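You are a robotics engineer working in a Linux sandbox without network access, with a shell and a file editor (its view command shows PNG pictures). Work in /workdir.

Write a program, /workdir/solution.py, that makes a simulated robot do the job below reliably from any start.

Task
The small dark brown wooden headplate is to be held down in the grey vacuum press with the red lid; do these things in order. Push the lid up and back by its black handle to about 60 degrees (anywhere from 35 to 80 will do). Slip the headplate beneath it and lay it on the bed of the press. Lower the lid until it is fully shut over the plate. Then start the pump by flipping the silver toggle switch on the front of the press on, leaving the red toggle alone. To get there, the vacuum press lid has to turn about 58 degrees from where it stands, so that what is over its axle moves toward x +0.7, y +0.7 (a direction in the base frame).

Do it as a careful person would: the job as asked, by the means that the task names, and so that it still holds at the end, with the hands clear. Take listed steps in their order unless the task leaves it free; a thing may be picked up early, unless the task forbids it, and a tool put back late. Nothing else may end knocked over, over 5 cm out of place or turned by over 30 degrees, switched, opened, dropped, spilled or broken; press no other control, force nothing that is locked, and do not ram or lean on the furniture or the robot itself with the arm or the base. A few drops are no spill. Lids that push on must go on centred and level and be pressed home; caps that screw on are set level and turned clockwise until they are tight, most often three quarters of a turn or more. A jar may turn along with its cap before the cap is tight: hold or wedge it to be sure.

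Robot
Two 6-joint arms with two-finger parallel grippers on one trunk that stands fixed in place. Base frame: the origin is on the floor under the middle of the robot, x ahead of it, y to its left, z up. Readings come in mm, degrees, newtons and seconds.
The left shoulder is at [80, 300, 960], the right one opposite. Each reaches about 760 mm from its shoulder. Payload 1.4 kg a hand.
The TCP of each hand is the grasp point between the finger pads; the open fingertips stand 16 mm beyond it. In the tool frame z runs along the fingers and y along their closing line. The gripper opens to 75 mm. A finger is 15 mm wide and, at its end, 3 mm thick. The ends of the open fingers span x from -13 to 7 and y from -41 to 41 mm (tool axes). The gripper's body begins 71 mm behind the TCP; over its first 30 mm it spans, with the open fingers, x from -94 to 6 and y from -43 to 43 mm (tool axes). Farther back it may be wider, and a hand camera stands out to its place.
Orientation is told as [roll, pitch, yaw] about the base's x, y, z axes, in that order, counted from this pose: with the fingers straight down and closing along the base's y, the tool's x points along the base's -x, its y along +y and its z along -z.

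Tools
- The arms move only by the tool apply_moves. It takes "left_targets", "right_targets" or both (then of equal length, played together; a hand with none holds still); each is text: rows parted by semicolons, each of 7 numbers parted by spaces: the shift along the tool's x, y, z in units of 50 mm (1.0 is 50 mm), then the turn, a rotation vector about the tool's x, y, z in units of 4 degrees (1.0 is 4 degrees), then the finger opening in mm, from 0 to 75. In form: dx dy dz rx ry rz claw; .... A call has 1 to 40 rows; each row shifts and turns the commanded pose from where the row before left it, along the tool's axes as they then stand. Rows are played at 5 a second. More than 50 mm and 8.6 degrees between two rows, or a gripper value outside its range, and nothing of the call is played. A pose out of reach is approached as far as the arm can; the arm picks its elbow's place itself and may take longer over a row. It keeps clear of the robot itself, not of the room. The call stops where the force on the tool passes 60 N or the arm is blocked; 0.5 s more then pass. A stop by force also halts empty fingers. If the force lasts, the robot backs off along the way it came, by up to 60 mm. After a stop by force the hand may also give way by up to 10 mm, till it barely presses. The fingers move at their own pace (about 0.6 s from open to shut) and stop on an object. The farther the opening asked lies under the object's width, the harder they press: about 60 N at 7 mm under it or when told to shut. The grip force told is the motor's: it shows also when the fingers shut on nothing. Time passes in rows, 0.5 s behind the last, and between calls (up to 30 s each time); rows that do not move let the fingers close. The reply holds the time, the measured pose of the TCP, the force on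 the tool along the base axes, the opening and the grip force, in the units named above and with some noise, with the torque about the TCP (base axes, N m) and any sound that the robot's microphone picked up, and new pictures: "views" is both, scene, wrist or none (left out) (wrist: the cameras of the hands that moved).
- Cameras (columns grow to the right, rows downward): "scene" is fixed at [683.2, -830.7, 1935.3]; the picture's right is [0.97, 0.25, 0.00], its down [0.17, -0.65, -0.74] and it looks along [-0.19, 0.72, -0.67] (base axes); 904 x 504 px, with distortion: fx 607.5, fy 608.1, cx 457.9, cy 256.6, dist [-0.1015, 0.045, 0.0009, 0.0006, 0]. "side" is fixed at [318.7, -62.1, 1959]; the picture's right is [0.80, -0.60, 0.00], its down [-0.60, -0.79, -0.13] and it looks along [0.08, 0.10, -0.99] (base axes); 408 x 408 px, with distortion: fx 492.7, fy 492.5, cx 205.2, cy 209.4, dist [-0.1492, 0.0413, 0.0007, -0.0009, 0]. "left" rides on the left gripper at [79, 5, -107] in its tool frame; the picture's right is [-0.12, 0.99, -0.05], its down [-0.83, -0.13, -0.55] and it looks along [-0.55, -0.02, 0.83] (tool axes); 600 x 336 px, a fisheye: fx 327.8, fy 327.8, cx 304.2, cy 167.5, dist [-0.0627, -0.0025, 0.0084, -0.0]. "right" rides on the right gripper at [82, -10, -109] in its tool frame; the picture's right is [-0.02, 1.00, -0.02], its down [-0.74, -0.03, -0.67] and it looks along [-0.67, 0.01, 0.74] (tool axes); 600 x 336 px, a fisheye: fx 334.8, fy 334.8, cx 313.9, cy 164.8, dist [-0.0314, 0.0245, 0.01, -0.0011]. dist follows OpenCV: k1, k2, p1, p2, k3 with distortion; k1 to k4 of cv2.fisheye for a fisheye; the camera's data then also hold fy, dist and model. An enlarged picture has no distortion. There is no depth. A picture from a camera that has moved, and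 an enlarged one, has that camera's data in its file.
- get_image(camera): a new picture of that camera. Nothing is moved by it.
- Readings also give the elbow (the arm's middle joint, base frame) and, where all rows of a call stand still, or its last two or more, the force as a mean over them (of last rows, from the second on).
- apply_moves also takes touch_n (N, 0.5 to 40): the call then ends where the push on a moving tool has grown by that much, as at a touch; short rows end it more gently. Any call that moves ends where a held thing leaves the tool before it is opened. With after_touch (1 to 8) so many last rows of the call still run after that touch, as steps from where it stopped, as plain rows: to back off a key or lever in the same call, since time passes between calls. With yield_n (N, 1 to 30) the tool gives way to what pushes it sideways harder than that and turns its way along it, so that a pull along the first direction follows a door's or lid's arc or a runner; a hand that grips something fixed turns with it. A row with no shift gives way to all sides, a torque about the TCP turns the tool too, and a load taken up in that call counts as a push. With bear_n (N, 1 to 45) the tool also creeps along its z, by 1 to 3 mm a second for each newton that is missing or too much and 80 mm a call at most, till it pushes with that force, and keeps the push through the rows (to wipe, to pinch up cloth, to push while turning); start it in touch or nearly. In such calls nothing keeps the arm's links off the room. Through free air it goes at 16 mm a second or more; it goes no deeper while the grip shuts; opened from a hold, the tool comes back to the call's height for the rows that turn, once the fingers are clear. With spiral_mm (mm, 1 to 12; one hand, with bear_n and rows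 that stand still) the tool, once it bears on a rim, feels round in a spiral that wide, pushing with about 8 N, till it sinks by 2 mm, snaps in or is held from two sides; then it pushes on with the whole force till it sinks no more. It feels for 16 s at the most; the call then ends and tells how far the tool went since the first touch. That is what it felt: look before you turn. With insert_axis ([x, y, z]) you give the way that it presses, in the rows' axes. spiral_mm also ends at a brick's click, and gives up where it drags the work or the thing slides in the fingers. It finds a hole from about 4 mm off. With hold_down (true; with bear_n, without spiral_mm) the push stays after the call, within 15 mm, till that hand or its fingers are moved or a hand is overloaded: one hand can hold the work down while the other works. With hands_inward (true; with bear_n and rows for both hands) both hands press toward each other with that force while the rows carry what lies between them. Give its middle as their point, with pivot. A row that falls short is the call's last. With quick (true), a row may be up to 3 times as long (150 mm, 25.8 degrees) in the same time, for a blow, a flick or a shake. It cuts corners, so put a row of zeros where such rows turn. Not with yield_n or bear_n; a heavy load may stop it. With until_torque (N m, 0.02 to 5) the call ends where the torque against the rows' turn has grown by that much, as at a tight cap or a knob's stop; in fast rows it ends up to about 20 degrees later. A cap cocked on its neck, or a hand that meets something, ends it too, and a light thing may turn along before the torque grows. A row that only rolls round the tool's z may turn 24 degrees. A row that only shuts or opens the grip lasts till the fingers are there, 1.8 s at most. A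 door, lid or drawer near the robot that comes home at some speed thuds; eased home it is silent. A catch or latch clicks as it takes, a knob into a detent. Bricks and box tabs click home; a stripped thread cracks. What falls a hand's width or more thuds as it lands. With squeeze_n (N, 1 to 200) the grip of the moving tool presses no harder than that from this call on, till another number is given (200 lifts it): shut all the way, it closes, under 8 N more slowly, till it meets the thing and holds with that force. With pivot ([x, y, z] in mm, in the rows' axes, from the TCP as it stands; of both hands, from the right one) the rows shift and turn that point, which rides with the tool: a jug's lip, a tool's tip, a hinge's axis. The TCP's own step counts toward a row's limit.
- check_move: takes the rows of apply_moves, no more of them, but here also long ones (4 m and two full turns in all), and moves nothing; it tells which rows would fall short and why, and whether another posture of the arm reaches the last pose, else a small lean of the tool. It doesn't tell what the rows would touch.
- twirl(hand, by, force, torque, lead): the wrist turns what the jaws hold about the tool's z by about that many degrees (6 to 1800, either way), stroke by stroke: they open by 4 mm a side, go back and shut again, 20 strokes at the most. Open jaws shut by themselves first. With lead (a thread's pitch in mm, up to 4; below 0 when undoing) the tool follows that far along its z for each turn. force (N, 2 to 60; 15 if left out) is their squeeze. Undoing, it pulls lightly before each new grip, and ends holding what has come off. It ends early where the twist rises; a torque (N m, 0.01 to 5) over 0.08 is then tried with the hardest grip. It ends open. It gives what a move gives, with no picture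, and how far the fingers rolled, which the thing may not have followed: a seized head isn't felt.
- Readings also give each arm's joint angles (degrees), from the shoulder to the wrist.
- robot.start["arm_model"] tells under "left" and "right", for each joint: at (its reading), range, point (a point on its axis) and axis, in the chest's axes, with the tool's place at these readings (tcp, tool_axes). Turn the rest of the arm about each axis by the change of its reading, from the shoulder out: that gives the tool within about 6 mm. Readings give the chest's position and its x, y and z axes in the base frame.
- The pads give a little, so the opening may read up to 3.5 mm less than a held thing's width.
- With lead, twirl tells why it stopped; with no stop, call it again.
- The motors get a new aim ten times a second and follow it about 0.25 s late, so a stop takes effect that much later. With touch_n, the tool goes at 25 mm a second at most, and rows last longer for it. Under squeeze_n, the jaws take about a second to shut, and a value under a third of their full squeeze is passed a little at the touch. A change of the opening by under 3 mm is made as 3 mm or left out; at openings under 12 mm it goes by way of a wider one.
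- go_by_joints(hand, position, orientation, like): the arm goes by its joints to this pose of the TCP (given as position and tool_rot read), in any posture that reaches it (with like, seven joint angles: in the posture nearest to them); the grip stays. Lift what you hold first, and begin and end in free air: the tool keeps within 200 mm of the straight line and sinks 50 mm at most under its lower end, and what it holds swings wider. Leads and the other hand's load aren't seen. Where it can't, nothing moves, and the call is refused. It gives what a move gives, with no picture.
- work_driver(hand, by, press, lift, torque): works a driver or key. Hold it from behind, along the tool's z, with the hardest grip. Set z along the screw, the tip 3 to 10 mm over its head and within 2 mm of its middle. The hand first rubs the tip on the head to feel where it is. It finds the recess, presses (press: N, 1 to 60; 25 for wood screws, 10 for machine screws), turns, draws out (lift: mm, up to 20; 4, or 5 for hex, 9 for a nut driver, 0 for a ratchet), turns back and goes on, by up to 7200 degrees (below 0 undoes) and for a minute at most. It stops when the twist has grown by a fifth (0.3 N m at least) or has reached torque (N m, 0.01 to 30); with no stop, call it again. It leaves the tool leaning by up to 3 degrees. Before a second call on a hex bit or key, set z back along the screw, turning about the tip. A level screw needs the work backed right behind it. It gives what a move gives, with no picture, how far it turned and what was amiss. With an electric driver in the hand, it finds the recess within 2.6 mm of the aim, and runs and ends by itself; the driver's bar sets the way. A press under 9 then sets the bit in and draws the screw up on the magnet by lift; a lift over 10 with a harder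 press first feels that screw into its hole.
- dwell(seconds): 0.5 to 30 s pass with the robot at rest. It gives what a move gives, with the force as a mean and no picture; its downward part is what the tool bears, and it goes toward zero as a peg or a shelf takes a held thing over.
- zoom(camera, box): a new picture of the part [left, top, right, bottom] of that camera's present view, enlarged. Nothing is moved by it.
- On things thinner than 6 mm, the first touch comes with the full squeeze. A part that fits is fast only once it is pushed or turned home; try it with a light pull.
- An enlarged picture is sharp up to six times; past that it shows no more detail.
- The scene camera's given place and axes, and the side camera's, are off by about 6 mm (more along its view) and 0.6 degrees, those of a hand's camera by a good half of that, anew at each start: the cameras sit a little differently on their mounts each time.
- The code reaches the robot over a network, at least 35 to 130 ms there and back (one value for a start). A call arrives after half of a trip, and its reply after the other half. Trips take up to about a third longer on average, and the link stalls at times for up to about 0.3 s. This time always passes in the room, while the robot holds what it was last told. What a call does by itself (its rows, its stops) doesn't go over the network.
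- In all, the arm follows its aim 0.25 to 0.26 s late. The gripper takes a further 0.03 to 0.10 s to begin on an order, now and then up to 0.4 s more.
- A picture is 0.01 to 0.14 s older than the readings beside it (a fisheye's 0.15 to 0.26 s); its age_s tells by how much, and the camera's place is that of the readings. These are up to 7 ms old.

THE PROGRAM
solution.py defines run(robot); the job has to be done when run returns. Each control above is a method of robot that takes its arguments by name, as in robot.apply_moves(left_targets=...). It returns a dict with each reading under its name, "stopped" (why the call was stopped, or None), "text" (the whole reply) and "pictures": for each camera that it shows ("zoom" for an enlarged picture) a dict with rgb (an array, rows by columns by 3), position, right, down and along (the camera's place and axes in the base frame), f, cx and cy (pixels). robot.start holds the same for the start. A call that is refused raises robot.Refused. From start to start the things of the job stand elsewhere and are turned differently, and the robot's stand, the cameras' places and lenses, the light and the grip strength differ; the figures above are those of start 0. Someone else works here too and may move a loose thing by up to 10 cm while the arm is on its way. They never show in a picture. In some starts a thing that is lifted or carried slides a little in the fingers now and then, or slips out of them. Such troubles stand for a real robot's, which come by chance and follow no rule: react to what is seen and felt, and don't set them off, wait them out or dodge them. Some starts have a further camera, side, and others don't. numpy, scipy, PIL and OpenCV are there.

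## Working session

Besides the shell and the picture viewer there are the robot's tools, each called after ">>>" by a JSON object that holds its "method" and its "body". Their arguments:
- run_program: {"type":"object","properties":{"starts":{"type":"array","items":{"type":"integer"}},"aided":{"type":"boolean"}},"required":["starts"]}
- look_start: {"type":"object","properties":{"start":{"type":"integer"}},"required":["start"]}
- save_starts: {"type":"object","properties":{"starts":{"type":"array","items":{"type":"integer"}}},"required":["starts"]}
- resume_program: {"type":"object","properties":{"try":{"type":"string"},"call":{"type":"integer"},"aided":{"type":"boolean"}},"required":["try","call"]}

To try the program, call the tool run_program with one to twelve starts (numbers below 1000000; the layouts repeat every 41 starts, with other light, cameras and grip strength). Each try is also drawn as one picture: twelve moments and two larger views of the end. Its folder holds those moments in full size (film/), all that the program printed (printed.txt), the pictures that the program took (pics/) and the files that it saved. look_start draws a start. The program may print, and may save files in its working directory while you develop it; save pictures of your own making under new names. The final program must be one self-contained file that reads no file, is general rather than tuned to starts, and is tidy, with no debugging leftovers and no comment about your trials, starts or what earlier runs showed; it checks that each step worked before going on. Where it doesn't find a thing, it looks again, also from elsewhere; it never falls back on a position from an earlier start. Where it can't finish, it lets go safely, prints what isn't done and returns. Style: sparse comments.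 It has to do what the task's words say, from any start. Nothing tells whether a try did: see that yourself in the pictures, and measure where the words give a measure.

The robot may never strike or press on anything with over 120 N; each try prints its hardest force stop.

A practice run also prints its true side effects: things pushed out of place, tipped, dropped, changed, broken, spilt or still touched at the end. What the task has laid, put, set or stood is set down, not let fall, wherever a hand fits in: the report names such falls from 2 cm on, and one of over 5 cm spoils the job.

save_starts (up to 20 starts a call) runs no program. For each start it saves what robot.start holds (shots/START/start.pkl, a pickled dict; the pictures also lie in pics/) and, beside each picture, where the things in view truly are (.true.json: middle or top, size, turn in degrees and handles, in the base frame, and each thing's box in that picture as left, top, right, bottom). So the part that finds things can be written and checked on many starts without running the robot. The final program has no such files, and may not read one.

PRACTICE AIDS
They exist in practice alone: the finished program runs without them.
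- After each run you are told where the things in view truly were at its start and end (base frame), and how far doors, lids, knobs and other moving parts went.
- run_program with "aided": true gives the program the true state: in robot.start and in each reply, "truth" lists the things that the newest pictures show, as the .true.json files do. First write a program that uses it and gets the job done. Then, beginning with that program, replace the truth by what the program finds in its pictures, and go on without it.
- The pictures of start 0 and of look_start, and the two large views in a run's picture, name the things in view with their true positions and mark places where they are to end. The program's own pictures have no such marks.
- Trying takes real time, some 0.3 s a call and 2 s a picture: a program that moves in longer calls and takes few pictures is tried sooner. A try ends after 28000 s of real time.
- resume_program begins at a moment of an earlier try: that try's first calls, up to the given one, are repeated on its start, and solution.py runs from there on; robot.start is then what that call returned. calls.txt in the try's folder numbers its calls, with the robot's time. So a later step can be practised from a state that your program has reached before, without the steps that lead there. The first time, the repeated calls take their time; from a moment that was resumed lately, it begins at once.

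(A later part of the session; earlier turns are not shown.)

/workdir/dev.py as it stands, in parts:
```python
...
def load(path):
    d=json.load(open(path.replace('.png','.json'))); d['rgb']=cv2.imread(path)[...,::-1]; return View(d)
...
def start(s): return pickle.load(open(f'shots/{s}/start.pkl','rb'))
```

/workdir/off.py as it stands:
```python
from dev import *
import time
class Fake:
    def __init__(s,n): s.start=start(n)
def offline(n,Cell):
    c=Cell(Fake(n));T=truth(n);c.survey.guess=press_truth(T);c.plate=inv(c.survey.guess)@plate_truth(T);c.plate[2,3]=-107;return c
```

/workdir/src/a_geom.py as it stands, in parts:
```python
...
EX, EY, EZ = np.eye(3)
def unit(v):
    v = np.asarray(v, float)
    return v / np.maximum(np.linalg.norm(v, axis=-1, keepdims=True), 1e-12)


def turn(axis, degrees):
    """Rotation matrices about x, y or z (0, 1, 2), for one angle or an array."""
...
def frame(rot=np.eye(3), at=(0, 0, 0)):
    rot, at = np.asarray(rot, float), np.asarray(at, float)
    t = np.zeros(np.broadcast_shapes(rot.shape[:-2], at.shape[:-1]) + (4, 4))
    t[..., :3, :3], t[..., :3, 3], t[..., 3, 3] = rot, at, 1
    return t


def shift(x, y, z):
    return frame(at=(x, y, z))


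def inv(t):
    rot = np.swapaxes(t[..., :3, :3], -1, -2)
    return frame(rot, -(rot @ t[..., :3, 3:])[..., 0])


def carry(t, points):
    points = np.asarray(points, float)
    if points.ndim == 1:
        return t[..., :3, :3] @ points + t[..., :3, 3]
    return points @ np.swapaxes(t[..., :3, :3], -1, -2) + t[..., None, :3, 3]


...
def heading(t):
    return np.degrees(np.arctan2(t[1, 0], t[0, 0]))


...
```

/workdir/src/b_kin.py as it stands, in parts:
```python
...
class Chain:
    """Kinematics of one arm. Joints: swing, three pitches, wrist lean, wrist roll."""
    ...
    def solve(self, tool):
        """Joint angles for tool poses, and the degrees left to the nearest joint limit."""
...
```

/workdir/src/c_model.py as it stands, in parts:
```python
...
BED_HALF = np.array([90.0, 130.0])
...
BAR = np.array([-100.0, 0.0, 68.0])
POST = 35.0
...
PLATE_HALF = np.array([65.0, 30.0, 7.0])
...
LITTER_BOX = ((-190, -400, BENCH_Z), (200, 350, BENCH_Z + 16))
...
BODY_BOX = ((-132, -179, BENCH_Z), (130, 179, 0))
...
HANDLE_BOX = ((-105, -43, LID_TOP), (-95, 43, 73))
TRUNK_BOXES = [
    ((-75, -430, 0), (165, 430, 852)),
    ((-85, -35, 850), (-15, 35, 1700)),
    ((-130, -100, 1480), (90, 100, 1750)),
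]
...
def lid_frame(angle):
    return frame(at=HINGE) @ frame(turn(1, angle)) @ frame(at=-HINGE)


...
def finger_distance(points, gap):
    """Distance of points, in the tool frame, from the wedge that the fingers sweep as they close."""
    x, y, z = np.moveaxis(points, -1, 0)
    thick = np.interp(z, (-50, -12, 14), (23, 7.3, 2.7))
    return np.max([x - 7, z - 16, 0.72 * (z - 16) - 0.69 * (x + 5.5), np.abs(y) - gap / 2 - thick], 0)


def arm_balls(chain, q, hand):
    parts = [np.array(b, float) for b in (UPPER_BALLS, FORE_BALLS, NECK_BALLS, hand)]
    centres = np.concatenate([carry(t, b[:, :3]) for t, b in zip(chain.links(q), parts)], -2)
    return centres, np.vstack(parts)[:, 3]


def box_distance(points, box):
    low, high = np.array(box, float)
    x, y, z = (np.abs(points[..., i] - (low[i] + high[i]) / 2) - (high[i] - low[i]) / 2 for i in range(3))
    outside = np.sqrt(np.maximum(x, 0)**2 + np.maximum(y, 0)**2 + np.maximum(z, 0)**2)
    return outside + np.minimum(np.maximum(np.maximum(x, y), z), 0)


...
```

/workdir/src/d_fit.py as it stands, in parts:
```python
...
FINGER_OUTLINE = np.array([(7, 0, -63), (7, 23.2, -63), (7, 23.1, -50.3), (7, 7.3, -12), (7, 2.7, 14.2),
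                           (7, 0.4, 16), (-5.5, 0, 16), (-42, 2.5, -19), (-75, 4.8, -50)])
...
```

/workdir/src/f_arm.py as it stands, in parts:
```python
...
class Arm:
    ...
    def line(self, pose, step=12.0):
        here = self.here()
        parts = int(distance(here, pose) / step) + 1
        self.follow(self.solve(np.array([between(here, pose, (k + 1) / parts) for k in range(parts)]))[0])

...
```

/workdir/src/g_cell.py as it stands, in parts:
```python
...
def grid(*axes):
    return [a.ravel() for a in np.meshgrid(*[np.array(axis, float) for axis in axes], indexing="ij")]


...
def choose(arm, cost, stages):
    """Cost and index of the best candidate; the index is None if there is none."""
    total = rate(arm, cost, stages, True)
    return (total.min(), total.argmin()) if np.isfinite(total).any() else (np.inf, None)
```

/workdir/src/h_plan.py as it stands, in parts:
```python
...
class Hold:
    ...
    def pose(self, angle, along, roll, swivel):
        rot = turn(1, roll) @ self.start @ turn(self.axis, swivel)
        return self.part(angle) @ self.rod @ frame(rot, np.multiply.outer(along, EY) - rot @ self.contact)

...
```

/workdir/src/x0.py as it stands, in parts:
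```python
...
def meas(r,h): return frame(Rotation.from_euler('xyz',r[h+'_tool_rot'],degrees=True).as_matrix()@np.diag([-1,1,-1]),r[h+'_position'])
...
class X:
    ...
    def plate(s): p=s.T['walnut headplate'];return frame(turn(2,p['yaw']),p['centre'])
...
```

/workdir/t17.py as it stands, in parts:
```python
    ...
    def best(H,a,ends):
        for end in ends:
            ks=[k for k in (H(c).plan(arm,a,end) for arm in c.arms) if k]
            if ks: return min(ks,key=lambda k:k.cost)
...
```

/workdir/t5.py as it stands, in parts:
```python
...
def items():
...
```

View /workdir/v/a.png

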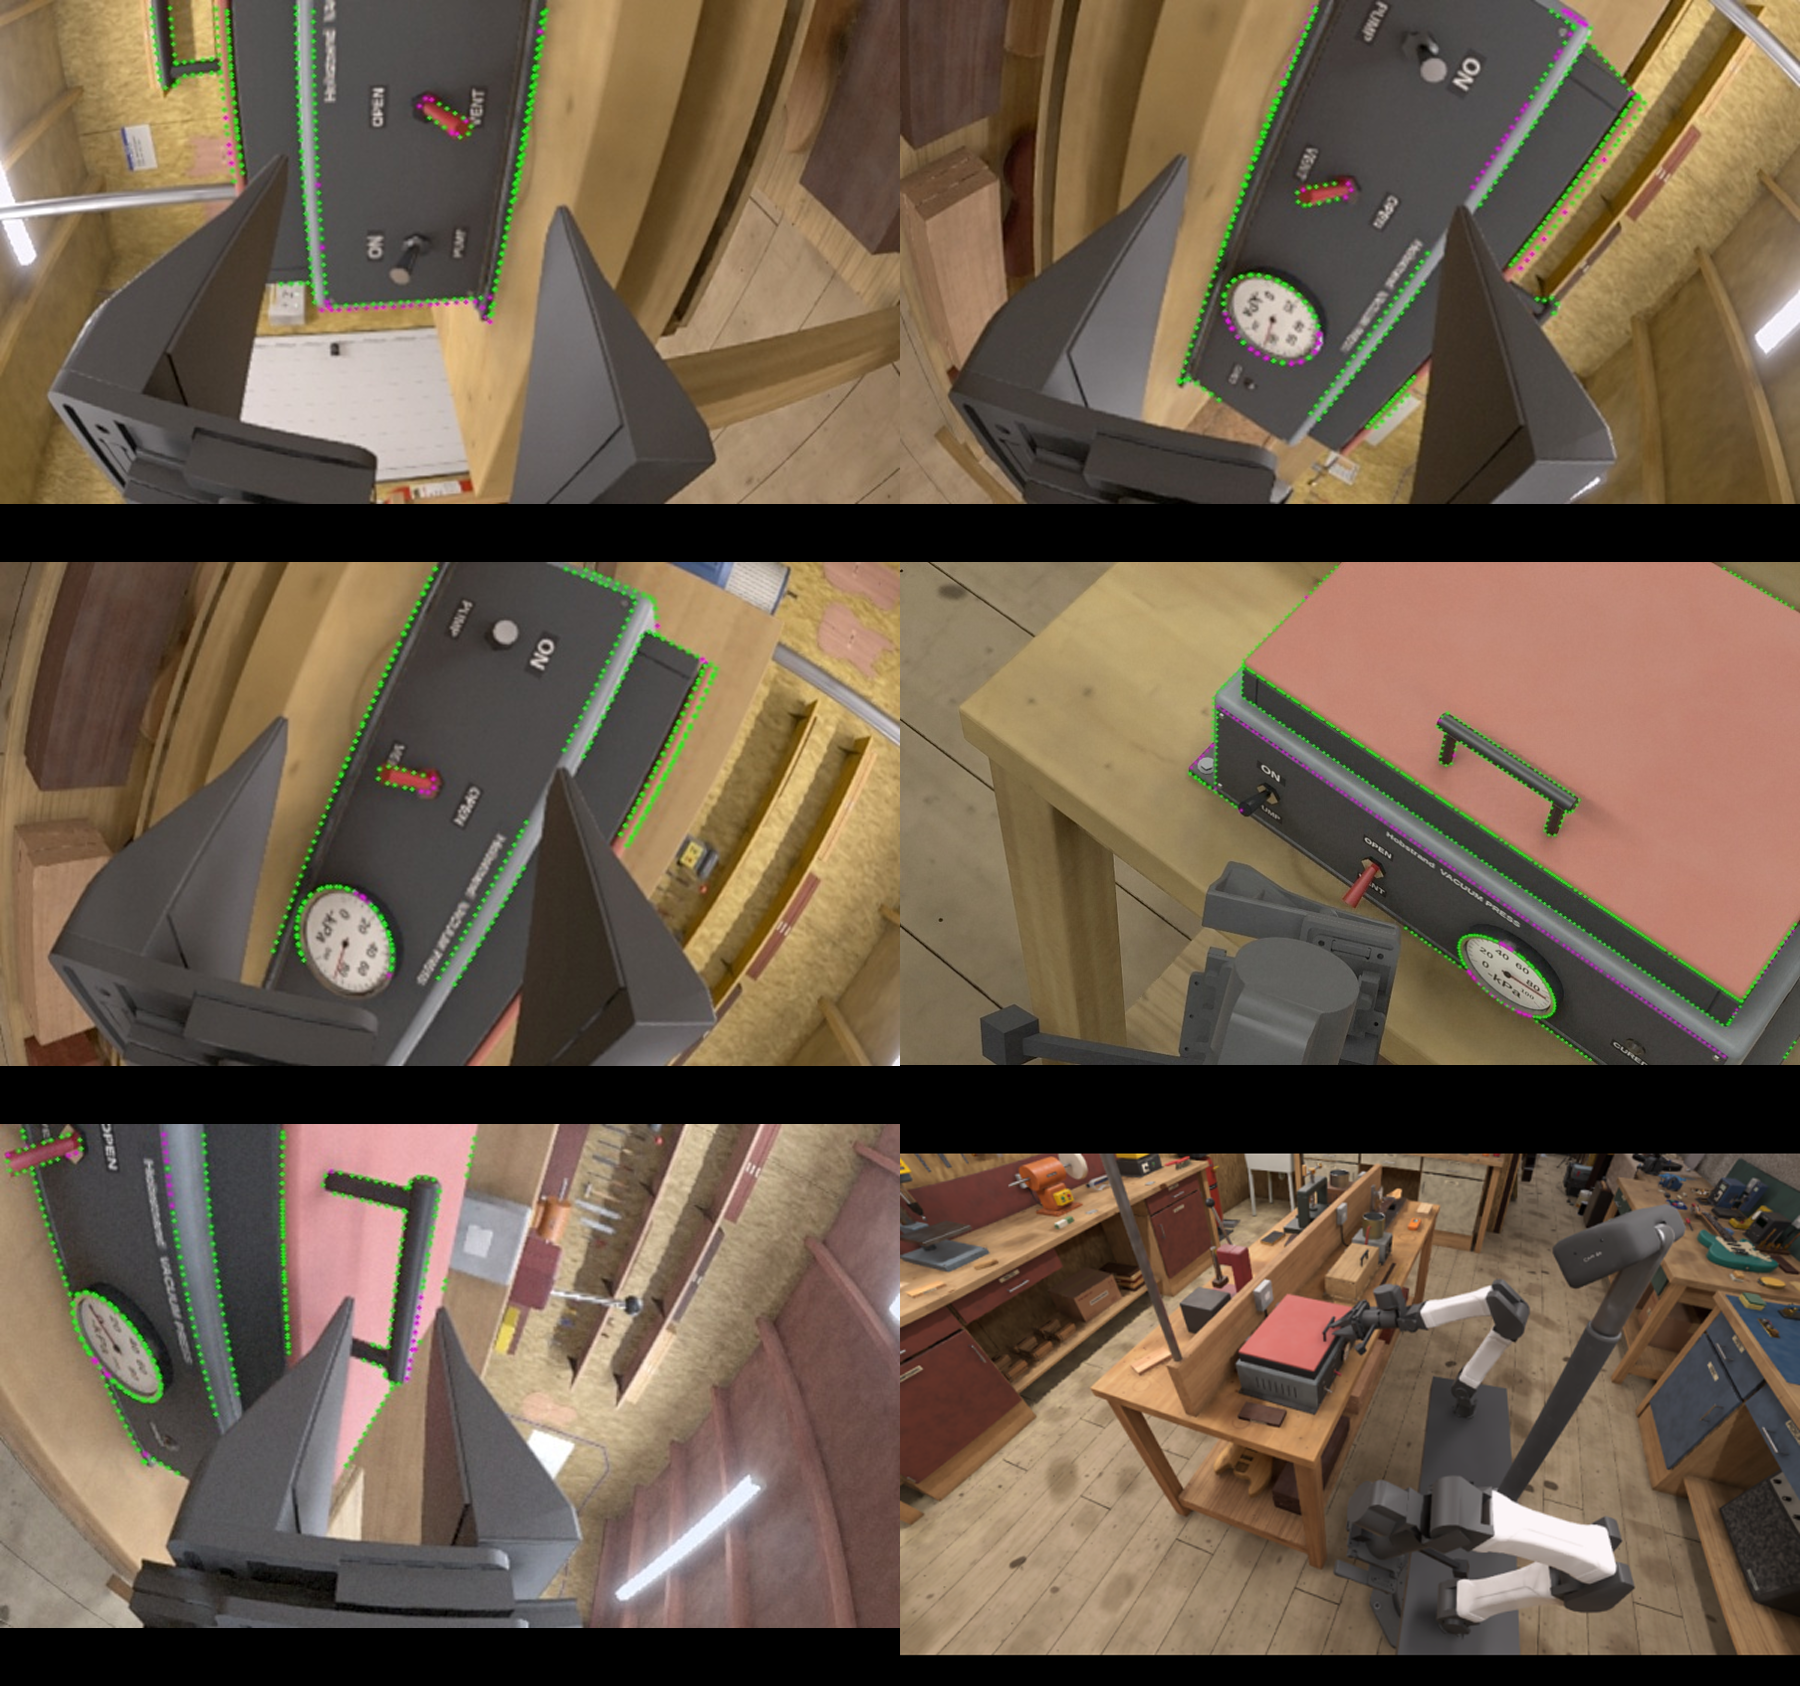

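```bash
cd /workdir && export OMP_NUM_THREADS=1 && cat > t21.py <<'E'
from off import *
from b_kin import *
import matplotlib
E
python -c "import matplotlib" ; cat > t21.py <<'E'
from off import *
from b_kin import *
rows=[]
for s,h in((25,'right'),(5,'left')):
    L=pickle.load(open(f'runs/008_start{s}/log.pkl','rb'));st=start(s)
    h='left' if s==25 else 'right'
    c=Chain(st['arm_model'][h],np.array(st['chest position']))
    D=[(t,q,c.solve(meas(r,h))[0]) for t,q,r in L if t in(15,3,1,.4,'dwell')]
    ims=[]
    for j in range(6):
        im=np.full((300,300,3),255,np.uint8);S=50
        for g in range(-3,4): cv2.line(im,(150+g*S,0),(150+g*S,300),(200,200,200) if g else 0);cv2.line(im,(0,150+g*S),(300,150+g*S),(200,200,200) if g else 0)
        for (t0,c0,m0),(t1,c1,m1) in zip(D,D[1:]):
            x=np.clip(c1[j]-m0[j],-2.9,2.9);y=c1[j]-m1[j]
            cv2.circle(im,(int(150+x*S),int(150-y*S)),2,{15:(0,0,255),3:(0,160,0),1:(255,0,0),.4:(0,0,0),'dwell':(255,0,255)}[t1],-1)
        ims.append(im)
    rows.append(np.hstack(ims))
cv2.imwrite('v/a.png',np.vstack(rows))
E
python t21.py
```

```text
Traceback (most recent call last):
  File "<string>", line 1, in <module>
    import matplotlib
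ModuleNotFoundError: No module named 'matplotlib'
```

View /workdir/v/a.png

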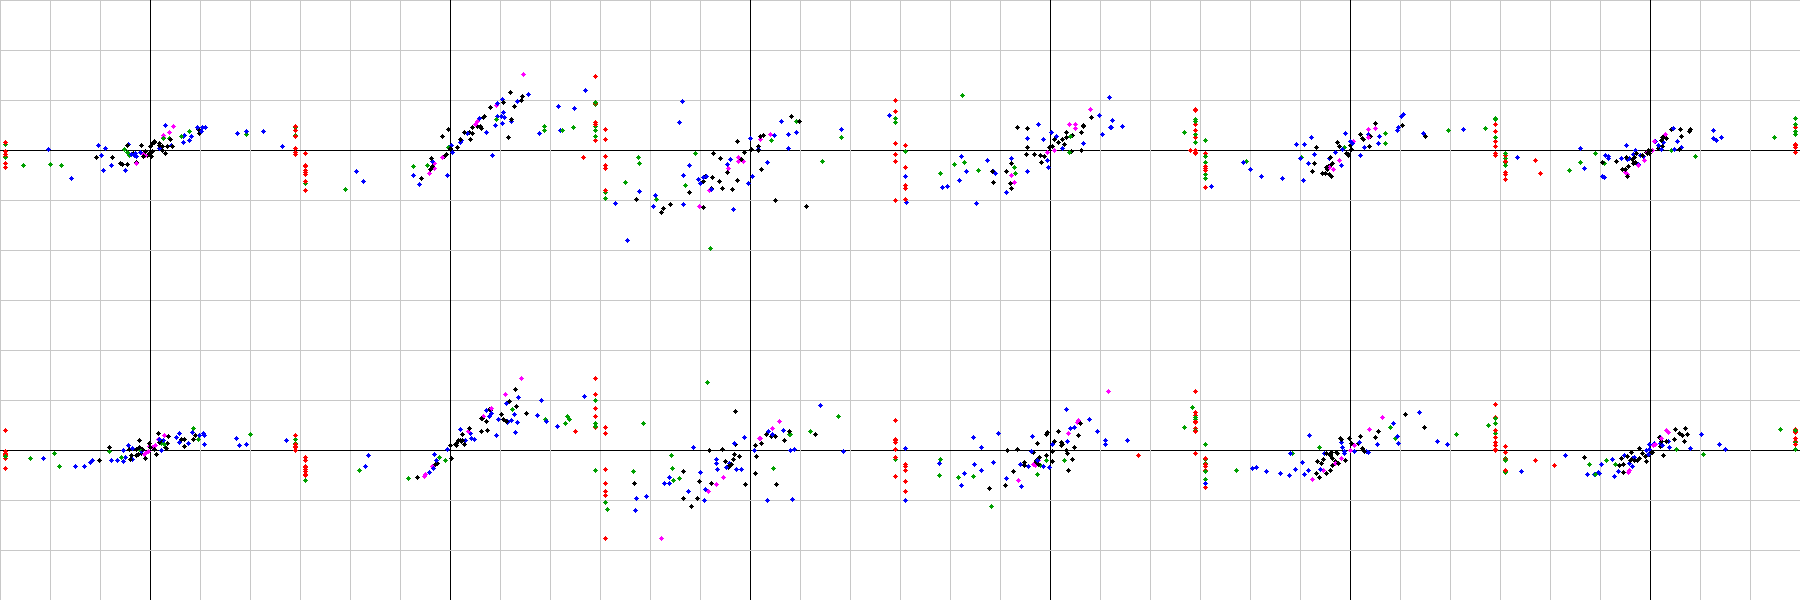

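```bash
cd /workdir && export OMP_NUM_THREADS=1 && cat > t22.py <<'E'
from off import *
from h_plan import *
class B(HandlePinch): contact=np.array([0,0,9.])
class C(B):
    places=range(-36,37,6)
    def cost(self, angle, poses):
        posts = carry(lid_frame(angle), [(BAR[0], y, z) for y in (-POST, POST) for z in (40, 48, 56, 62)])
        p=carry(inv(poses), posts)
        room = np.where(np.abs(p[...,1])<2.0,9,finger_distance(p, self.gap)-3.6).min(-1)
        return np.where(room > 2.5, np.maximum(9 - room, 0) / 3, np.inf)
class D(C):
    gap=20
    def space(self, arm, angle, gap): return self.cell.space(arm, gap, slack=5, lid=angle, spare=self.spare)
    def stages(self,*a): return [(s,p,5) for s,p,_ in C.stages(self,*a)]
for s in map(int,sys.argv[1:]):
    c=offline(s,Cell);o=[s]
    for H in (HandlePinch,B,C,D,HandlePush):
        h=H(c);best=(0,)
        along, roll, swivel = grid(h.places, range(0, 360, 5), range(0, 360, 6))
        for arm in c.arms:
            lo,hi=max(best[0],18),62
            while hi-lo>1:
                end=(lo+hi)//2;last=h.pose(end,along,roll,swivel)
                cost,n=choose(arm,h.cost(end,last),h.stages(arm,end,last,True))
                if n is None: hi=end
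                else: lo=end;best=(end,arm.hand[0],along[n],last[n,:3,2],last[n,:3,0])
        o+=['|',*best[:2 if H is not D else 5]]
    print(*o,flush=True)
E
python t22.py 0 1 2 3 4 6 7 8 > o1.txt & python t22.py 9 12 14 19 20 23 24 29 > o2.txt; wait; cat o1.txt o2.txt
```

```text
0 | 41 l | 44 l | 44 l | 47 l -6.0 [ 0.1 -1.  -0.3] [ 0.4  0.3 -0.8] | 56 l
1 | 40 l | 42 l | 42 l | 44 l 6.0 [ 0.5 -0.8 -0.4] [ 0.6  0.6 -0.5] | 56 l
2 | 46 r | 48 r | 48 r | 51 r -6.0 [ 0.7  0.5 -0.5] [ 0.4 -0.9 -0.3] | 60 r
3 | 47 l | 48 l | 48 l | 51 l 0.0 [ 0.2 -0.9 -0.3] [ 0.5  0.4 -0.8] | 61 l
4 | 24 r | 27 r | 27 r | 29 r 6.0 [ 0.8 -0.5 -0.2] [ 0.5  0.9 -0.1] | 38 r
6 | 61 l | 61 l | 61 l | 61 l 12.0 [-0.6 -0.8  0.1] [-0.8  0.6  0.1] | 61 l
7 | 41 r | 43 r | 43 r | 46 r -6.0 [ 0.7  0.5 -0.4] [ 0.4 -0.9 -0.3] | 55 r
8 | 24 l | 25 l | 25 l | 28 l 6.0 [ 0.5 -0.8 -0.2] [ 0.7  0.6 -0.3] | 41 l
9 | 41 r | 43 r | 43 r | 46 r 12.0 [ 0.8 -0.3 -0.5] [ 0.3  1.  -0.2] | 55 r
12 | 44 r | 47 r | 47 r | 49 r 12.0 [ 0.8 -0.2 -0.5] [ 0.2  1.  -0.1] | 58 r
14 | 40 r | 43 r | 43 r | 45 r 6.0 [ 0.8 -0.4 -0.5] [ 0.4  0.9 -0.2] | 54 r
19 | 46 l | 46 l | 46 l | 49 l -6.0 [ 0.2 -0.9 -0.3] [ 0.5  0.4 -0.7] | 59 l
20 | 35 r | 38 r | 38 r | 40 r 12.0 [ 0.9 -0.2 -0.4] [ 0.2  1.  -0.1] | 49 r
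23 | 37 r | 39 r | 39 r | 42 r -12.0 [ 0.9  0.2 -0.4] [ 0.2 -1.  -0.1] | 51 r
24 | 34 l | 36 l | 36 l | 39 l 6.0 [ 0.4 -0.9 -0.3] [ 0.7  0.5 -0.5] | 51 l
29 | 47 l | 47 l | 47 l | 49 l 0.0 [ 0.2 -0.9 -0.3] [ 0.5  0.4 -0.7] | 58 l
```

```bash
cd /workdir && grep -B9 -A3 thud runs/010_start25/dbg.txt | sed 's/sw .*//' | cut -c1-150;  grep -B4 -A3 thud runs/010_start5/dbg.txt | sed 's/sw .*//' | cut -c1-150; grep -B3 -A3 click runs/010_start107/dbg.txt | sed 's/pl .*//' | cut -c1-150; grep travel runs/010_start107/dbg.txt | sed 's/\[lid.*//' | tail -4; for s in 25 27 2 5 66 107 53; do grep push runs/010_start$s/dbg.txt | awk '{for(i=1;i<=NF;i++) if($i=="[lid" && $(i+1)>8){print; exit}}' | cut -c1-50; done
```

```text
 96 150.7     push [-0.  0. -0.] at [-66.5   8.8 176.6] off [-4.8 -3.7 10.3] F [-2.8 -1.4  3.4] 9.4  [lid 28.5 
 97 152.2     push [-0.2  0.  -0.4] at [-72.1   8.2 168.9] off [-3.  -4.2 13.2] F [-1.7 -0.2  4.9] 9.4  [lid 26.2 
 98 153.4     push [-0.6  0.  -1. ] at [-76.    8.9 162.8] off [-2.3 -3.5 14.2] F [-4.4 -1.4  2.7] 9.4  [lid 24.6 
 99 154.6     push [-1.   0.  -1.7] at [-78.6   9.1 158.9] off [-1.7 -3.4 15.9] F [-3.2 -1.3  4.4] 9.4  [lid 23.6 
100 155.5     push [-1.4  0.  -2.6] at [-81.    9.  154.8] off [-2.  -3.5 15.4] F [-2.2 -2.1  4.8] 9.4  [lid 22.5 
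101 156.5     push [-1.8  0.  -3.5] at [-82.9   8.8 151.5] off [-1.9 -3.6 15.9] F [-3.6 -2.3  6. ] 9.4  [lid 21.7 
102 157.5     push [-2.2  0.  -4.4] at [-84.8   8.3 147.5] off [-1.9 -4.1 15.7] F [-4.5  0.1  6.4] 9.4  [lid 20.7 
103 158.4     push [-2.5  0.  -5.3] at [-87.9   9.  141.6] off [-3.1 -3.5 13.7] F [-8.8 -0.4  3.1] 9.4  [lid 19.1 
104 159.4     push [-2.7  0.  -6.1] at [-99.4   8.5 114.5] off [-11.9  -3.9  -7.7] F [-9.3 -2.   5.6] 9.8  [lid 11.4 
105 161.8    TEXT ['heard: thud']
105 161.8     push [-1.7  0.  -5.6] at [-111.7    6.9   72. ] off [-13.9  -5.5 -22.2] F [-9.8  1.4  6. ] 9.8  [lid -0.0 
106 163.8     push [-1.8  0.  -9.7] at [-111.6    8.3   64. ] off [-7.8 -4.2 -5.3] F [-15.2   1.4  14.8] 9.8  [lid -0.0 
107 165.5     push [0. 0. 0.] at [-111.3    6.7   71.8] off [ 0.3 -1.6  7.8] F [-5.1  2.9  0.4] 9.8  [lid -0.0 
 73 144.2     push [-0.1  0.  -0.2] at [-86.4  -7.3 120.9] off [ 0.6 -3.5 -0.6] F [ 1.5 -3.   0.9] 9.8  [lid 13.4 
 74 145.8     push [-0.1  0.  -0.2] at [-93.4  -7.3 104.9] off [ 0.5 -3.3  0.3] F [2.3 0.4 0.7] 9.8  [lid 9.1 
 75 147.4     push [-0.1  0.  -0.3] at [-98.2  -6.8  90.3] off [ 0.6 -2.7  1.2] F [-0.7  0.7  1.7] 9.8  [lid 5.3 
 76 149.1     push [-0.1  0.  -0.4] at [-102.2   -6.6   74.8] off [ 0.4 -2.2  1.4] F [-0.8  1.6  1.5] 9.8  [lid 1.3 
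 77 150.1    TEXT ['heard: thud']
 77 150.1     push [-0.8  0.  -4.3] at [-103.7   -6.6   68.5] off [-0.3 -2.2 -0.9] F [-0.1 -0.2  6.5] 9.8  [lid -0.0 
 78 151.2     push [0. 0. 0.] at [-103.1   -6.1   69.6] off [0.6 0.5 1.1] F [-1.8  2.7 -0. ] 9.8  [lid -0.0 
 79 152.4   grip (24,) 23.8
136 202.0     push [ 0.  0. 20.] at [-162.2  126.   -74.7] off [ 0.9 -2.3 -5.3] F [  2.8  -0.7 -24.1] 0.0  [lid -0.0 sw 3 
137 202.8     push [ 0.  0. 21.] at [-162.7  126.5  -74.3] off [ 0.4 -1.7 -4.9] F [  1.4   0.3 -22. ] 0.0  [lid -0.0 sw 4 
138 203.6     push [ 0.  0. 22.] at [-165.2  124.9  -67.1] off [-2.1 -3.4  2.3] F [ -1.2   2.4 -19.2] 0.0  [lid -0.0 sw 20 
139 204.4    TEXT ['heard: click']
139 204.4     push [ 0.  0. 23.] at [-164.3  125.   -54.8] off [-1.2 -3.3 14.5] F [-6.   1.5 -7.8] 0.0  [lid 0.0 sw 50 
140 206.2     push [0. 0. 0.] at [-165.3  126.8  -59.6] off [-1.   1.8 -4.8] F [-3.1  2.3  1.8] 0.0  [lid 0.0 sw 50 
143 222.2   travel right [-282.6  -23.8  100.1] [ -0. -30. 106.  75.   0.  -0.]  [lid -0.0 sw 50 
143 222.2   travel right [-282.6  -23.8  100.1] [ -0. -30. 106.  75.   0.  -0.]  
145 231.6   travel right [-239.7  110.2  -22.6] [ 60. -15. 133.  43.  53.  37.]  
148 241.8   travel right [-237.2   34.6  -17.3] [ -4. -42. 148.  30. -32. -22.]  
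151 246.0   travel right [-221.7   24.2   -4.7] [  6. -35. 138.  40. -23. -61.]  
 32  53.5     push [2.5 0.  6.3] at [-90.7  12.8 1
 34  54.4     push [2.8 0.  7.3] at [-89.1   5.8 1
 34  53.5     push [3.  0.  6.6] at [-83.9  11.9 1
 29  58.7     push [3.2 0.  7.1] at [-84.   -6.3 1
 31  50.8     push [2.1 0.  6. ] at [-93.4  13.8 1
 32  52.6     push [2.6 0.  6.8] at [-89.7 -12.3 1
 31  50.5     push [2.9 0.  7.4] at [-89.5 -11.2 1
```

```bash
cd /workdir && grep stroke runs/010_start{25,66,2,5}/dbg.txt | cut -c1-150;  awk '$1>=36 && $1<=95' runs/010_start25/dbg.txt | grep -v "grip\|\[0. 0. 0.\]" | sed 's/sw .*//' | cut -c1-150 | awk 'NR%2==0'; grep -B5 -A1 thud runs/010_start66/dbg.txt runs/010_start2/dbg.txt -h | sed 's/sw .*//' | cut -c1-150
```

```text
runs/010_start25/dbg.txt:  4   7.8  stroke HandlePinch ('right', array([ 0, 48]), 12.0, array([379., 355., 354., 354.]), 4.9)
runs/010_start25/dbg.txt: 11  24.1  stroke HandlePinch ('right', array([ 0, 48]), 12.0, array([379., 355., 354., 354.]), 4.2)
runs/010_start66/dbg.txt:  4   7.8  stroke HandlePinch ('right', array([ 0, 48]), -12.0, array([199., 175., 174., 180.]), 4.2)
runs/010_start66/dbg.txt: 11  24.3  stroke HandlePinch ('right', array([ 0, 48]), 12.0, array([379., 355., 354., 354.]), 4.1)
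runs/010_start2/dbg.txt:  4   7.6  stroke HandlePinch ('right', array([ 0, 44]), 6.0, array([379., 355.,  -6.,   0.]), 4.0)
runs/010_start2/dbg.txt: 11  23.4  stroke HandlePinch ('right', array([ 0, 44]), 12.0, array([379., 355.,  -6.,   0.]), 4.0)
runs/010_start5/dbg.txt:  4   7.6  stroke HandlePinch ('left', array([ 0, 52]), -6.0, array([ 34.,  10., 312., 300.]), 4.3)
runs/010_start5/dbg.txt: 11  27.8  stroke HandlePinch ('left', array([ 0, 52]), -6.0, array([ 22.,  10., 336., 300.]), 4.6)
 37  65.7     push [4.5 0.  3.5] at [-23.3  12.5 211.1] off [-4.3  0.   1.1] F [-7.5 -0.4 -7.9] 9.4  [lid 41.3 
 39  70.1     push [5.3 0.  3.3] at [ -2.8  12.8 226.1] off [-3.7  0.4  2.2] F [-8.3 -0.1 -8.4] 9.8  [lid 47.7 
 49  91.1     push [-0.  0. -0.] at [-24.   11.  217.3] off [-2.2 -1.4  9.6] F [3.9 0.6 6.1] 9.4  [lid 43.0 
 51  93.0     push [-0.7  0.  -0.6] at [-27.   10.7 214.9] off [-2.  -1.7  9.7] F [-3.   1.3  0.1] 9.4  [lid 42.1 
 53  94.6     push [-2.   0.  -1.6] at [-27.2  12.4 214.1] off [-2.3 -0.1  8.9] F [-1.4 -0.7 -0. ] 9.4  [lid 42.0 
 55  96.1     push [-3.2  0.  -2.7] at [-28.5  11.8 213.1] off [-3.5 -0.6  8. ] F [2.8 0.5 3.1] 9.4  [lid 41.7 
 61 106.3     push [-0.4  0.  -0.4] at [-35.3   9.7 208.2] off [-1.3 -2.7 11. ] F [ 2.5 -1.3  5.6] 9.4  [lid 39.4 
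 63 107.9     push [-1.4  0.  -1.3] at [-35.6   9.6 207.7] off [-1.6 -2.9 10.5] F [ 2.6 -0.6  3. ] 9.4  [lid 39.4 
 65 109.6     push [-2.3  0.  -2.2] at [-37.2   9.8 205.7] off [-3.3 -2.6  8.6] F [-2.   0.  -0.4] 9.4  [lid 38.9 
 67 111.1     push [-3.2  0.  -2.9] at [-38.6   9.8 204.7] off [-4.6 -2.6  7.5] F [-1.1 -0.7  2.4] 9.4  [lid 38.5 
 73 121.3     push [-0.4  0.  -0.4] at [-46.2   9.3 200.2] off [-3.7 -3.1 11.5] F [ 0.9 -0.2  4.7] 9.4  [lid 36.2 
 75 122.9     push [-1.3  0.  -1.3] at [-46.6   8.9 199.7] off [-4.  -3.5 11. ] F [-0.  -0.8  3.7] 9.4  [lid 36.2 
 77 124.4     push [-2.4  0.  -2.5] at [-47.    9.  198.9] off [-4.5 -3.5 10.2] F [ 0.2 -1.9  5. ] 9.4  [lid 36.1 
 83 134.4     push [-0.  0. -0.] at [-51.8   9.4 194.5] off [-3.2 -3.1 12.2] F [ 0.3 -1.8  5.2] 9.4  [lid 34.2 
 85 136.2     push [-0.7  0.  -0.8] at [-54.9   9.  191.3] off [-4.2 -3.4 11.4] F [ 0.2 -1.4  3.8] 9.4  [lid 33.2 
 87 137.7     push [-1.8  0.  -2. ] at [-55.2   9.  190.5] off [-4.5 -3.4 10.6] F [ 0.6 -1.9  6.1] 9.4  [lid 33.1 
 89 139.3     push [-2.8  0.  -3.2] at [-55.7   9.  189.7] off [-5.1 -3.4  9.8] F [ 0.8 -0.1  3. ] 9.4  [lid 33.1 
 91 140.8     push [-3.9  0.  -4.4] at [-56.4   8.8 188.2] off [-5.7 -3.6  8.3] F [-1.  -1.3  3.2] 9.4  [lid 32.8 
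 90 148.8     push [-0.4  0.  -0.7] at [-76.6  15.3 154.6] off [-0.1  2.8 10.9] F [0.3 1.1 4. ] 9.7  [lid 22.4 
 91 150.0     push [-0.7  0.  -1.3] at [-79.9  15.2 148.5] off [ 0.5  2.8 11.8] F [-1.1  1.4  4.3] 9.7  [lid 20.8 
 92 151.0     push [-1.   0.  -2.1] at [-82.6  15.4 144.1] off [ 0.6  2.9 12.9] F [-2.   1.2  5. ] 9.7  [lid 19.6 
 93 152.0     push [-1.3  0.  -2.9] at [-86.2  15.9 136.6] off [-0.3  3.5 11. ] F [-2.1  0.3  5.2] 9.7  [lid 17.7 
 94 153.7     push [-1.5  0.  -3.6] at [-96.2  16.1 113.1] off [-7.   3.7 -5. ] F [-5.4 -1.1  3.7] 9.9  [lid 11.1 
 95 155.9    TEXT ['heard: thud']
 95 155.9     push [-1.   0.  -3.2] at [-106.9   16.    71.7] off [ -9.3   3.6 -23.4] F [-2.  -0.1  4.9] 9.7  [lid -0.0 
```

```bash
cd /workdir && export OMP_NUM_THREADS=1 && cat > t23.py <<'E'
from off import *
from h_plan import *
V={'out+':((-0,8.2,12),(0,.98,.17),0),'out-':((0,-8.2,12),(0,-.98,.17),0),'back':((12,0,12),(1,0,0),0),'belly':((-13,0,15.8),(-.69,0,.72),0),
   'in+':((0,-2,12),(0,1,0),14),'in-':((0,2,12),(0,-1,0),14),'end':((0,0,21),(0,0,1),0)}
yaw,pitch,roll=grid(range(-100,30,5),range(-20,50,4),range(0,360,6))
R0=turn(2,yaw)@turn(1,90+pitch)@turn(2,roll)
for s in map(int,sys.argv[1:]):
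    c=offline(s,Cell)
    for k,(ct,nm,gap) in V.items():
        best=(0,)
        N=R0@np.array(nm,float);lim=.8 if k in('end','belly') else .6 if k=='back' else .35
        R=R0[np.abs(N[:,1])<lim];R=np.concatenate([R]*5);along=np.repeat([-24,-12,0,12,24],len(R)//5);N=R@np.array(nm,float)
        for arm in c.arms:
            lo,hi=max(best[0],18),62
            while hi-lo>1:
                end=(lo+hi)//2;L=lid_frame(end)
                last=frame(R,carry(L,BAR)+along[:,None]*EY-R@np.array(ct,float))
                lev=unit(N*[1,0,1])@lid_frame(end+10)[:3,2]
                posts = carry(L, [(BAR[0], y, z) for y in (-POST, POST) for z in (40, 48, 56, 62)])
                room = finger_distance(carry(inv(last), posts), gap).min(-1) - 3.6
                sp=c.space(arm,gap,slack=5,lid=end,spare=[HANDLE_BOX])
                cost,n=choose(arm,np.where((lev>.6)&(room>2),1-lev,np.inf),[(sp,last,7)])
                if n is None: hi=end
                else: lo=end;best=(end,arm.hand[0],along[n],'z',last[n,:3,2],'x',last[n,:3,0],'n',N[n],round(lev[n],2))
        print(s,k,*best,flush=True)
E
python t23.py 4 20 > o1.txt & python t23.py 8 24 > o2.txt; wait; cat o1.txt o2.txt
```

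```text
4 out+ 32 l 12 z [ 0.5 -0.9  0.1] x [ 0.1 -0.  -1. ] n [0.9 0.3 0.1] 0.76
4 out- 32 r 12 z [ 1.   0.  -0.2] x [ 0. -1.  0.] n [0.4 0.  0.9] 0.94
4 back 31 r 24 z [ 0.6 -0.7 -0.2] x [0.8 0.6 0.2] n [0.8 0.6 0.2] 0.83
4 belly 38 r 24 z [ 1.   0.  -0.1] x [ 0. -1.  0.] n [ 0.7  0.7 -0.1] 0.69
4 in+ 33 r 12 z [ 0.9 -0.3 -0.1] x [0.4 0.9 0.2] n [ 0.1 -0.2  1. ] 0.77
4 in- 33 r 12 z [ 1.   0.1 -0.1] x [ 0.1 -1.   0. ] n [0.1 0.  1. ] 0.82
4 end 40 r 24 z [ 1.   0.1 -0.1] x [ 0.1 -1.   0.1] n [ 1.   0.1 -0.1] 0.72
20 out+ 44 r 12 z [ 0.9 -0.2 -0.4] x [0.2 1.  0.1] n [ 0.5 -0.2  0.8] 0.93
20 out- 44 r 0 z [ 0.9  0.2 -0.4] x [ 0.2 -1.   0.1] n [0.5 0.2 0.8] 0.93
20 back 40 r -12 z [ 0.6 -0.8 -0.2] x [ 0.8  0.6 -0.1] n [ 0.8  0.6 -0.1] 0.68
20 belly 50 r 12 z [ 0.9  0.2 -0.3] x [ 0.2 -1.   0. ] n [ 0.6  0.8 -0.2] 0.65
20 in+ 46 r -12 z [ 0.9 -0.4 -0.3] x [0.5 0.9 0.1] n [ 0.3 -0.2  0.9] 0.76
20 in- 46 r 12 z [ 0.9  0.4 -0.3] x [ 0.5 -0.9  0.1] n [0.3 0.2 0.9] 0.76
20 end 53 r 12 z [ 1.   0.  -0.1] x [-0.1  0.  -1. ] n [ 1.   0.  -0.1] 0.86
8 out+ 36 l 12 z [ 0.5 -0.9  0. ] x [ 0. -0. -1.] n [0.9 0.3 0. ] 0.72
8 out- 28 l 0 z [ 0.9 -0.3 -0.2] x [-0.3 -1.  -0.1] n [ 0.3 -0.2  0.9] 0.95
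8 back 38 l 24 z [ 0.6 -0.8 -0.2] x [ 0.8  0.6 -0. ] n [ 0.8  0.6 -0. ] 0.74
8 belly 37 l 24 z [ 0.9 -0.3 -0.1] x [-0.4 -0.9 -0.2] n [0.9 0.4 0. ] 0.76
8 in+ 31 l 12 z [ 0.6 -0.7 -0.2] x [ 0.7  0.7 -0.2] n [ 0.3 -0.   1. ] 0.91
8 in- 30 l 0 z [ 1.  -0.3 -0.1] x [-0.3 -0.9 -0.3] n [-0.  -0.3  0.9] 0.76
8 end 41 l 12 z [ 0.8 -0.6  0.1] x [ 0.1 -0.  -1. ] n [ 0.8 -0.6  0.1] 0.83
24 out+ 48 l 12 z [ 0.5 -0.9 -0.1] x [-0.1  0.  -1. ] n [ 0.9  0.3 -0.1] 0.78
24 out- 37 l 0 z [ 0.9 -0.2 -0.3] x [-0.3 -0.9 -0.2] n [ 0.4 -0.3  0.9] 0.91
24 back 49 l 24 z [ 0.5 -0.8 -0.3] x [ 0.8  0.5 -0.3] n [ 0.8  0.5 -0.3] 0.62
24 belly 46 l 24 z [ 0.9 -0.3 -0.3] x [-0.4 -0.9 -0.1] n [ 0.9  0.4 -0.1] 0.74
24 in+ 40 l 0 z [ 0.5 -0.8 -0.3] x [ 0.7  0.6 -0.5] n [0.6 0.  0.8] 0.96
24 in- 39 l 0 z [ 0.8 -0.5 -0.3] x [-0.6 -0.8 -0.2] n [ 0.2 -0.3  0.9] 0.79
24 end 51 l 12 z [ 0.8 -0.6 -0.1] x [-0.1  0.  -1. ] n [ 0.8 -0.6 -0.1] 0.83
```

```bash
cd /workdir && export OMP_NUM_THREADS=1 && cat > t22.py <<'E'
from off import *
from h_plan import *
class A(HandlePinch):
    contact=np.array([0,0,9.]);gap=20
    rod=frame(turn(0,90),(-100,35,0));places=range(42,58,3)
    def cost(self, angle, poses):
        bar = carry(lid_frame(angle), [(BAR[0], y, 68) for y in range(-40,41,5)])
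        room = finger_distance(carry(inv(poses), bar), self.gap).min(-1)-4.7
        return np.where(room > 1, np.maximum(9 - room, 0) / 3, np.inf)
class D(A):
    def space(self, arm, angle, gap): return self.cell.space(arm, gap, slack=5, lid=angle, spare=self.spare)
    def stages(self,*a): return [(s,p,6) for s,p,_ in A.stages(self,*a)]
class E(D): contact=np.array([1,0,11.5])
for s in map(int,sys.argv[1:]):
    c=offline(s,Cell);o=[s]
    for H in (A,D,E):
        h=H(c);best=(0,)
        along, roll, swivel = grid(h.places, range(0, 360, 5), range(0, 360, 4))
        for arm in c.arms:
            lo,hi=max(best[0],18),62
            while hi-lo>1:
                end=(lo+hi)//2;last=h.pose(end,along,roll,swivel)
                cost,n=choose(arm,h.cost(end,last),h.stages(arm,end,last,True))
                if n is None: hi=end
                else: lo=end;best=(end,arm.hand[0],along[n],last[n,:3,2],last[n,:3,0])
        o+=['|',*best[:2 if H is not E else 5]]
    print(*o,flush=True)
E
python t22.py 0 1 2 4 7 8 > o1.txt & python t22.py 12 19 20 23 24 29 > o2.txt; wait; cat o1.txt o2.txt
```

```text
0 | 38 r | 40 l | 47 l 42.0 [ 0.3 -0.8 -0.5] [-0.8  0.1 -0.7]
1 | 36 l | 40 l | 44 l 48.0 [ 0.6 -0.6 -0.4] [-0.6 -0.1 -0.8]
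2 | 46 r | 49 r | 52 r 51.0 [ 0.9 -0.  -0.4] [-0.4 -0.  -0.9]
4 | 26 r | 29 r | 32 r 51.0 [ 1.  -0.  -0.1] [-0.1 -0.  -1. ]
7 | 41 r | 43 r | 47 r 51.0 [ 0.9 -0.  -0.3] [-0.3 -0.  -0.9]
8 | 23 l | 26 l | 30 l 48.0 [ 0.7 -0.6 -0.3] [-0.4 -0.1 -0.9]
12 | 46 r | 49 r | 53 r 51.0 [ 0.9 -0.  -0.4] [-0.4 -0.  -0.9]
19 | 36 l | 44 l | 48 l 42.0 [ 0.3 -0.8 -0.5] [-0.8  0.1 -0.6]
20 | 38 r | 40 r | 44 r 51.0 [ 1.  -0.  -0.3] [-0.3 -0.  -1. ]
23 | 39 r | 41 r | 45 r 51.0 [ 1.  -0.  -0.3] [-0.3 -0.  -1. ]
24 | 31 l | 35 l | 40 l 48.0 [ 0.7 -0.6 -0.4] [-0.6 -0.1 -0.8]
29 | 38 r | 41 l | 50 l 42.0 [ 0.3 -0.8 -0.5] [-0.8  0.1 -0.6]
```

```bash
cd /workdir && export OMP_NUM_THREADS=1 && cat > t24.py <<'E'
from off import *
from h_plan import *
def grip(along,lean):
    rot = turn(1, 180 - lean);tips = rot @ FINGER_OUTLINE[5:7].T
    return frame(rot,(along - 8 * rot[0, 2], 0, 3.5 - 7 - tips[2].min()))
s=int(sys.argv[1]);c=offline(s,Cell);print(s,c.plate[:3,3],heading(c.plate))
for c.lid in (37,41):
  for arm in c.arms:
    for lean in range(-48,73,6):
        # tool positions that are free: furthest inward fingertip place
        x,y,yaw=grid(range(-96,0,4),range(-20,141,10),range(0,360,6))
        poses=frame(turn(2,yaw),np.c_[x,y,0*x+7])@grip(0,lean)
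        best=None
        for along in(-54,-40,0,40,54):
            ctr=np.c_[x,y]-along*turn(2,yaw)[:,:2,0]
            out=np.abs(ctr)+(np.abs(turn(2,yaw))@PLATE_HALF)[:,:2]-BED_HALF
            cost=np.where(out.max(1)<13,out.max(1)+100+abs(along)/10,np.inf)
            sp=[LITTER_BOX]
            st=[(c.space(arm, 70, None, 1000, spare=sp), poses, 6),(c.space(arm, 70, None, spare=sp+[BODY_BOX]), poses, 3),(c.space(arm, 60, None, spare=sp), shift(-10,5,28)@poses, 5)]
            k,n=choose(arm,cost,st)
            if n is not None and (best is None or k<best[0]): best=(round(k),along,ctr[n].round(),yaw[n],out[n].max().round())
        if best: print(c.lid,arm.hand[0],lean,*best)
E
python t24.py 4 > o1.txt & python t24.py 8 > o2.txt; wait; cat o1.txt o2.txt
```

```text
4 [  92.3  275.3 -107. ] -101.03823837378063
8 [ 111.3  272.5 -107. ] 68.9201434099759
41 l 66 92 -40 [ 4. 76.] 354.0 -18.0
```

```bash
cd /workdir && export OMP_NUM_THREADS=1 && cat > t25.py <<'E'
from off import *
from h_plan import *
def grip(along,lean):
    rot = turn(1, 180 - lean);tips = rot @ FINGER_OUTLINE[5:7].T
    return frame(rot,(along - 8 * rot[0, 2], 0, 3.5 - 7 - tips[2].min()))
def why(sp,q):
    ce,r=arm_balls(sp.chain,q,sp.hand);o=[]
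    for pose,boxes in sp.boxes+[(np.eye(4),TRUNK_BOXES)]:
        for b in boxes:
            d=box_distance(carry(inv(pose),ce),b)-r;i=d.argmin();k=i-(len(r)-len(sp.hand))
            o.append((round(d[i]),b[0],sp.hand[k].round() if k>=0 else int(i)))
    return sorted(o,key=lambda t:t[0])[:3]
if __name__=='__main__':
  c=offline(4,Cell);c.lid=37;arm=c.arms[1]
  for lean in (36,48,60,66):
    for x in(-80,-60,-40):
        p=frame(turn(2,-6),(x,90,7))@grip(0,lean);q,l=arm.solve(p)
        print(lean,x,q.round(),round(l),*why(c.space(arm,70,spare=[LITTER_BOX,BODY_BOX]),q))
E
python t25.py
```

```text
36 -80 [28. 65. 14. 65. -3. -4.] -68 (10, (-120, -165, -3.7), array([-36.,  43., -24.,   8.])) (11, (-120, 151, -3.7), array([-36.,  43., -24.,   8.])) (15, (-162, 125, -80), array([ 4., 37., 14.,  2.]))
36 -60 [28. 66. 14. 64. -3. -4.] -84 (4, (-120, -165, -3.7), array([-50.,  49., -38.,  12.])) (4, (-120, 151, -3.7), array([-50.,  49., -38.,  12.])) (11, (-162, 125, -80), array([ 4., 37., 14.,  2.]))
36 -40 [29. 67. 14. 64. -3. -3.] -101 (-3, (-120, -165, -3.7), array([-50.,  49., -38.,  12.])) (-3, (-120, 151, -3.7), array([-50.,  49., -38.,  12.])) (9, (-162, 125, -80), array([ 4., 37., 14.,  2.]))
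48 -80 [28. 66. 14. 52. -4. -4.] -23 (-10, (-120, -165, -3.7), array([  1.,  41., -10.,   6.])) (3, (-120, 151, -3.7), array([ -5.,  48., -38.,  12.])) (42, (-162, 45, -80), array([  4., -37.,  14.,   2.]))
48 -60 [28. 67. 14. 52. -4. -3.] -38 (-12, (-120, -165, -3.7), array([  1.,  41., -10.,   6.])) (-3, (-120, 151, -3.7), array([ -5.,  48., -38.,  12.])) (39, (-162, 45, -80), array([  4., -37.,  14.,   2.]))
48 -40 [29. 67. 14. 51. -3. -3.] -54 (-10, (-120, -165, -3.7), array([ -1.,  43., -24.,   8.])) (-7, (-120, 151, -3.7), array([ -5.,  48., -38.,  12.])) (37, (-162, 45, -80), array([  4., -37.,  14.,   2.]))
60 -80 [27. 52. 46. 22. -5. -3.] 15 (-6, (-120, -165, -3.7), array([ -1., -43., -24.,   8.])) (3, (-120, 151, -3.7), array([ -5.,  48., -38.,  12.])) (35, (-104, -148, 22), array([-87.,  55., -50.,  11.]))
60 -60 [28. 64. 23. 33. -4. -3.] 1 (1, (-120, -165, -3.7), array([ -5., -48., -38.,  12.])) (3, (-120, 151, -3.7), array([ -5.,  48., -38.,  12.])) (22, (-104, -148, 22), array([-87.,  55., -50.,  11.]))
60 -40 [28. 70. 14. 37. -4. -2.] -13 (-3, (-120, 151, -3.7), array([ -5.,  48., -38.,  12.])) (-1, (-120, -165, -3.7), array([ -5., -48., -38.,  12.])) (24, (-104, -148, 22), array([-87.,  55., -50.,  11.]))
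66 -80 [27. 47. 61.  7. -5. -2.] 32 (-10, (-120, -165, -3.7), array([ -1., -43., -24.,   8.])) (0, (-120, 151, -3.7), array([ -5.,  48., -38.,  12.])) (42, (-104, -148, 22), array([-87.,  55., -50.,  11.]))
66 -60 [28. 53. 49. 12. -5. -2.] 18 (-4, (-120, -165, -3.7), array([ -5., -48., -38.,  12.])) (0, (-120, 151, -3.7), array([ -2.,  55., -52.,  11.])) (30, (-104, -148, 22), array([-87.,  55., -50.,  11.]))
66 -40 [28. 63. 31. 20. -4. -2.] 4 (0, (-120, 151, -3.7), array([ -2.,  55., -52.,  11.])) (1, (-120, -165, -3.7), array([ -2., -55., -52.,  11.])) (18, (-104, -148, 22), array([-87.,  55., -50.,  11.]))
```

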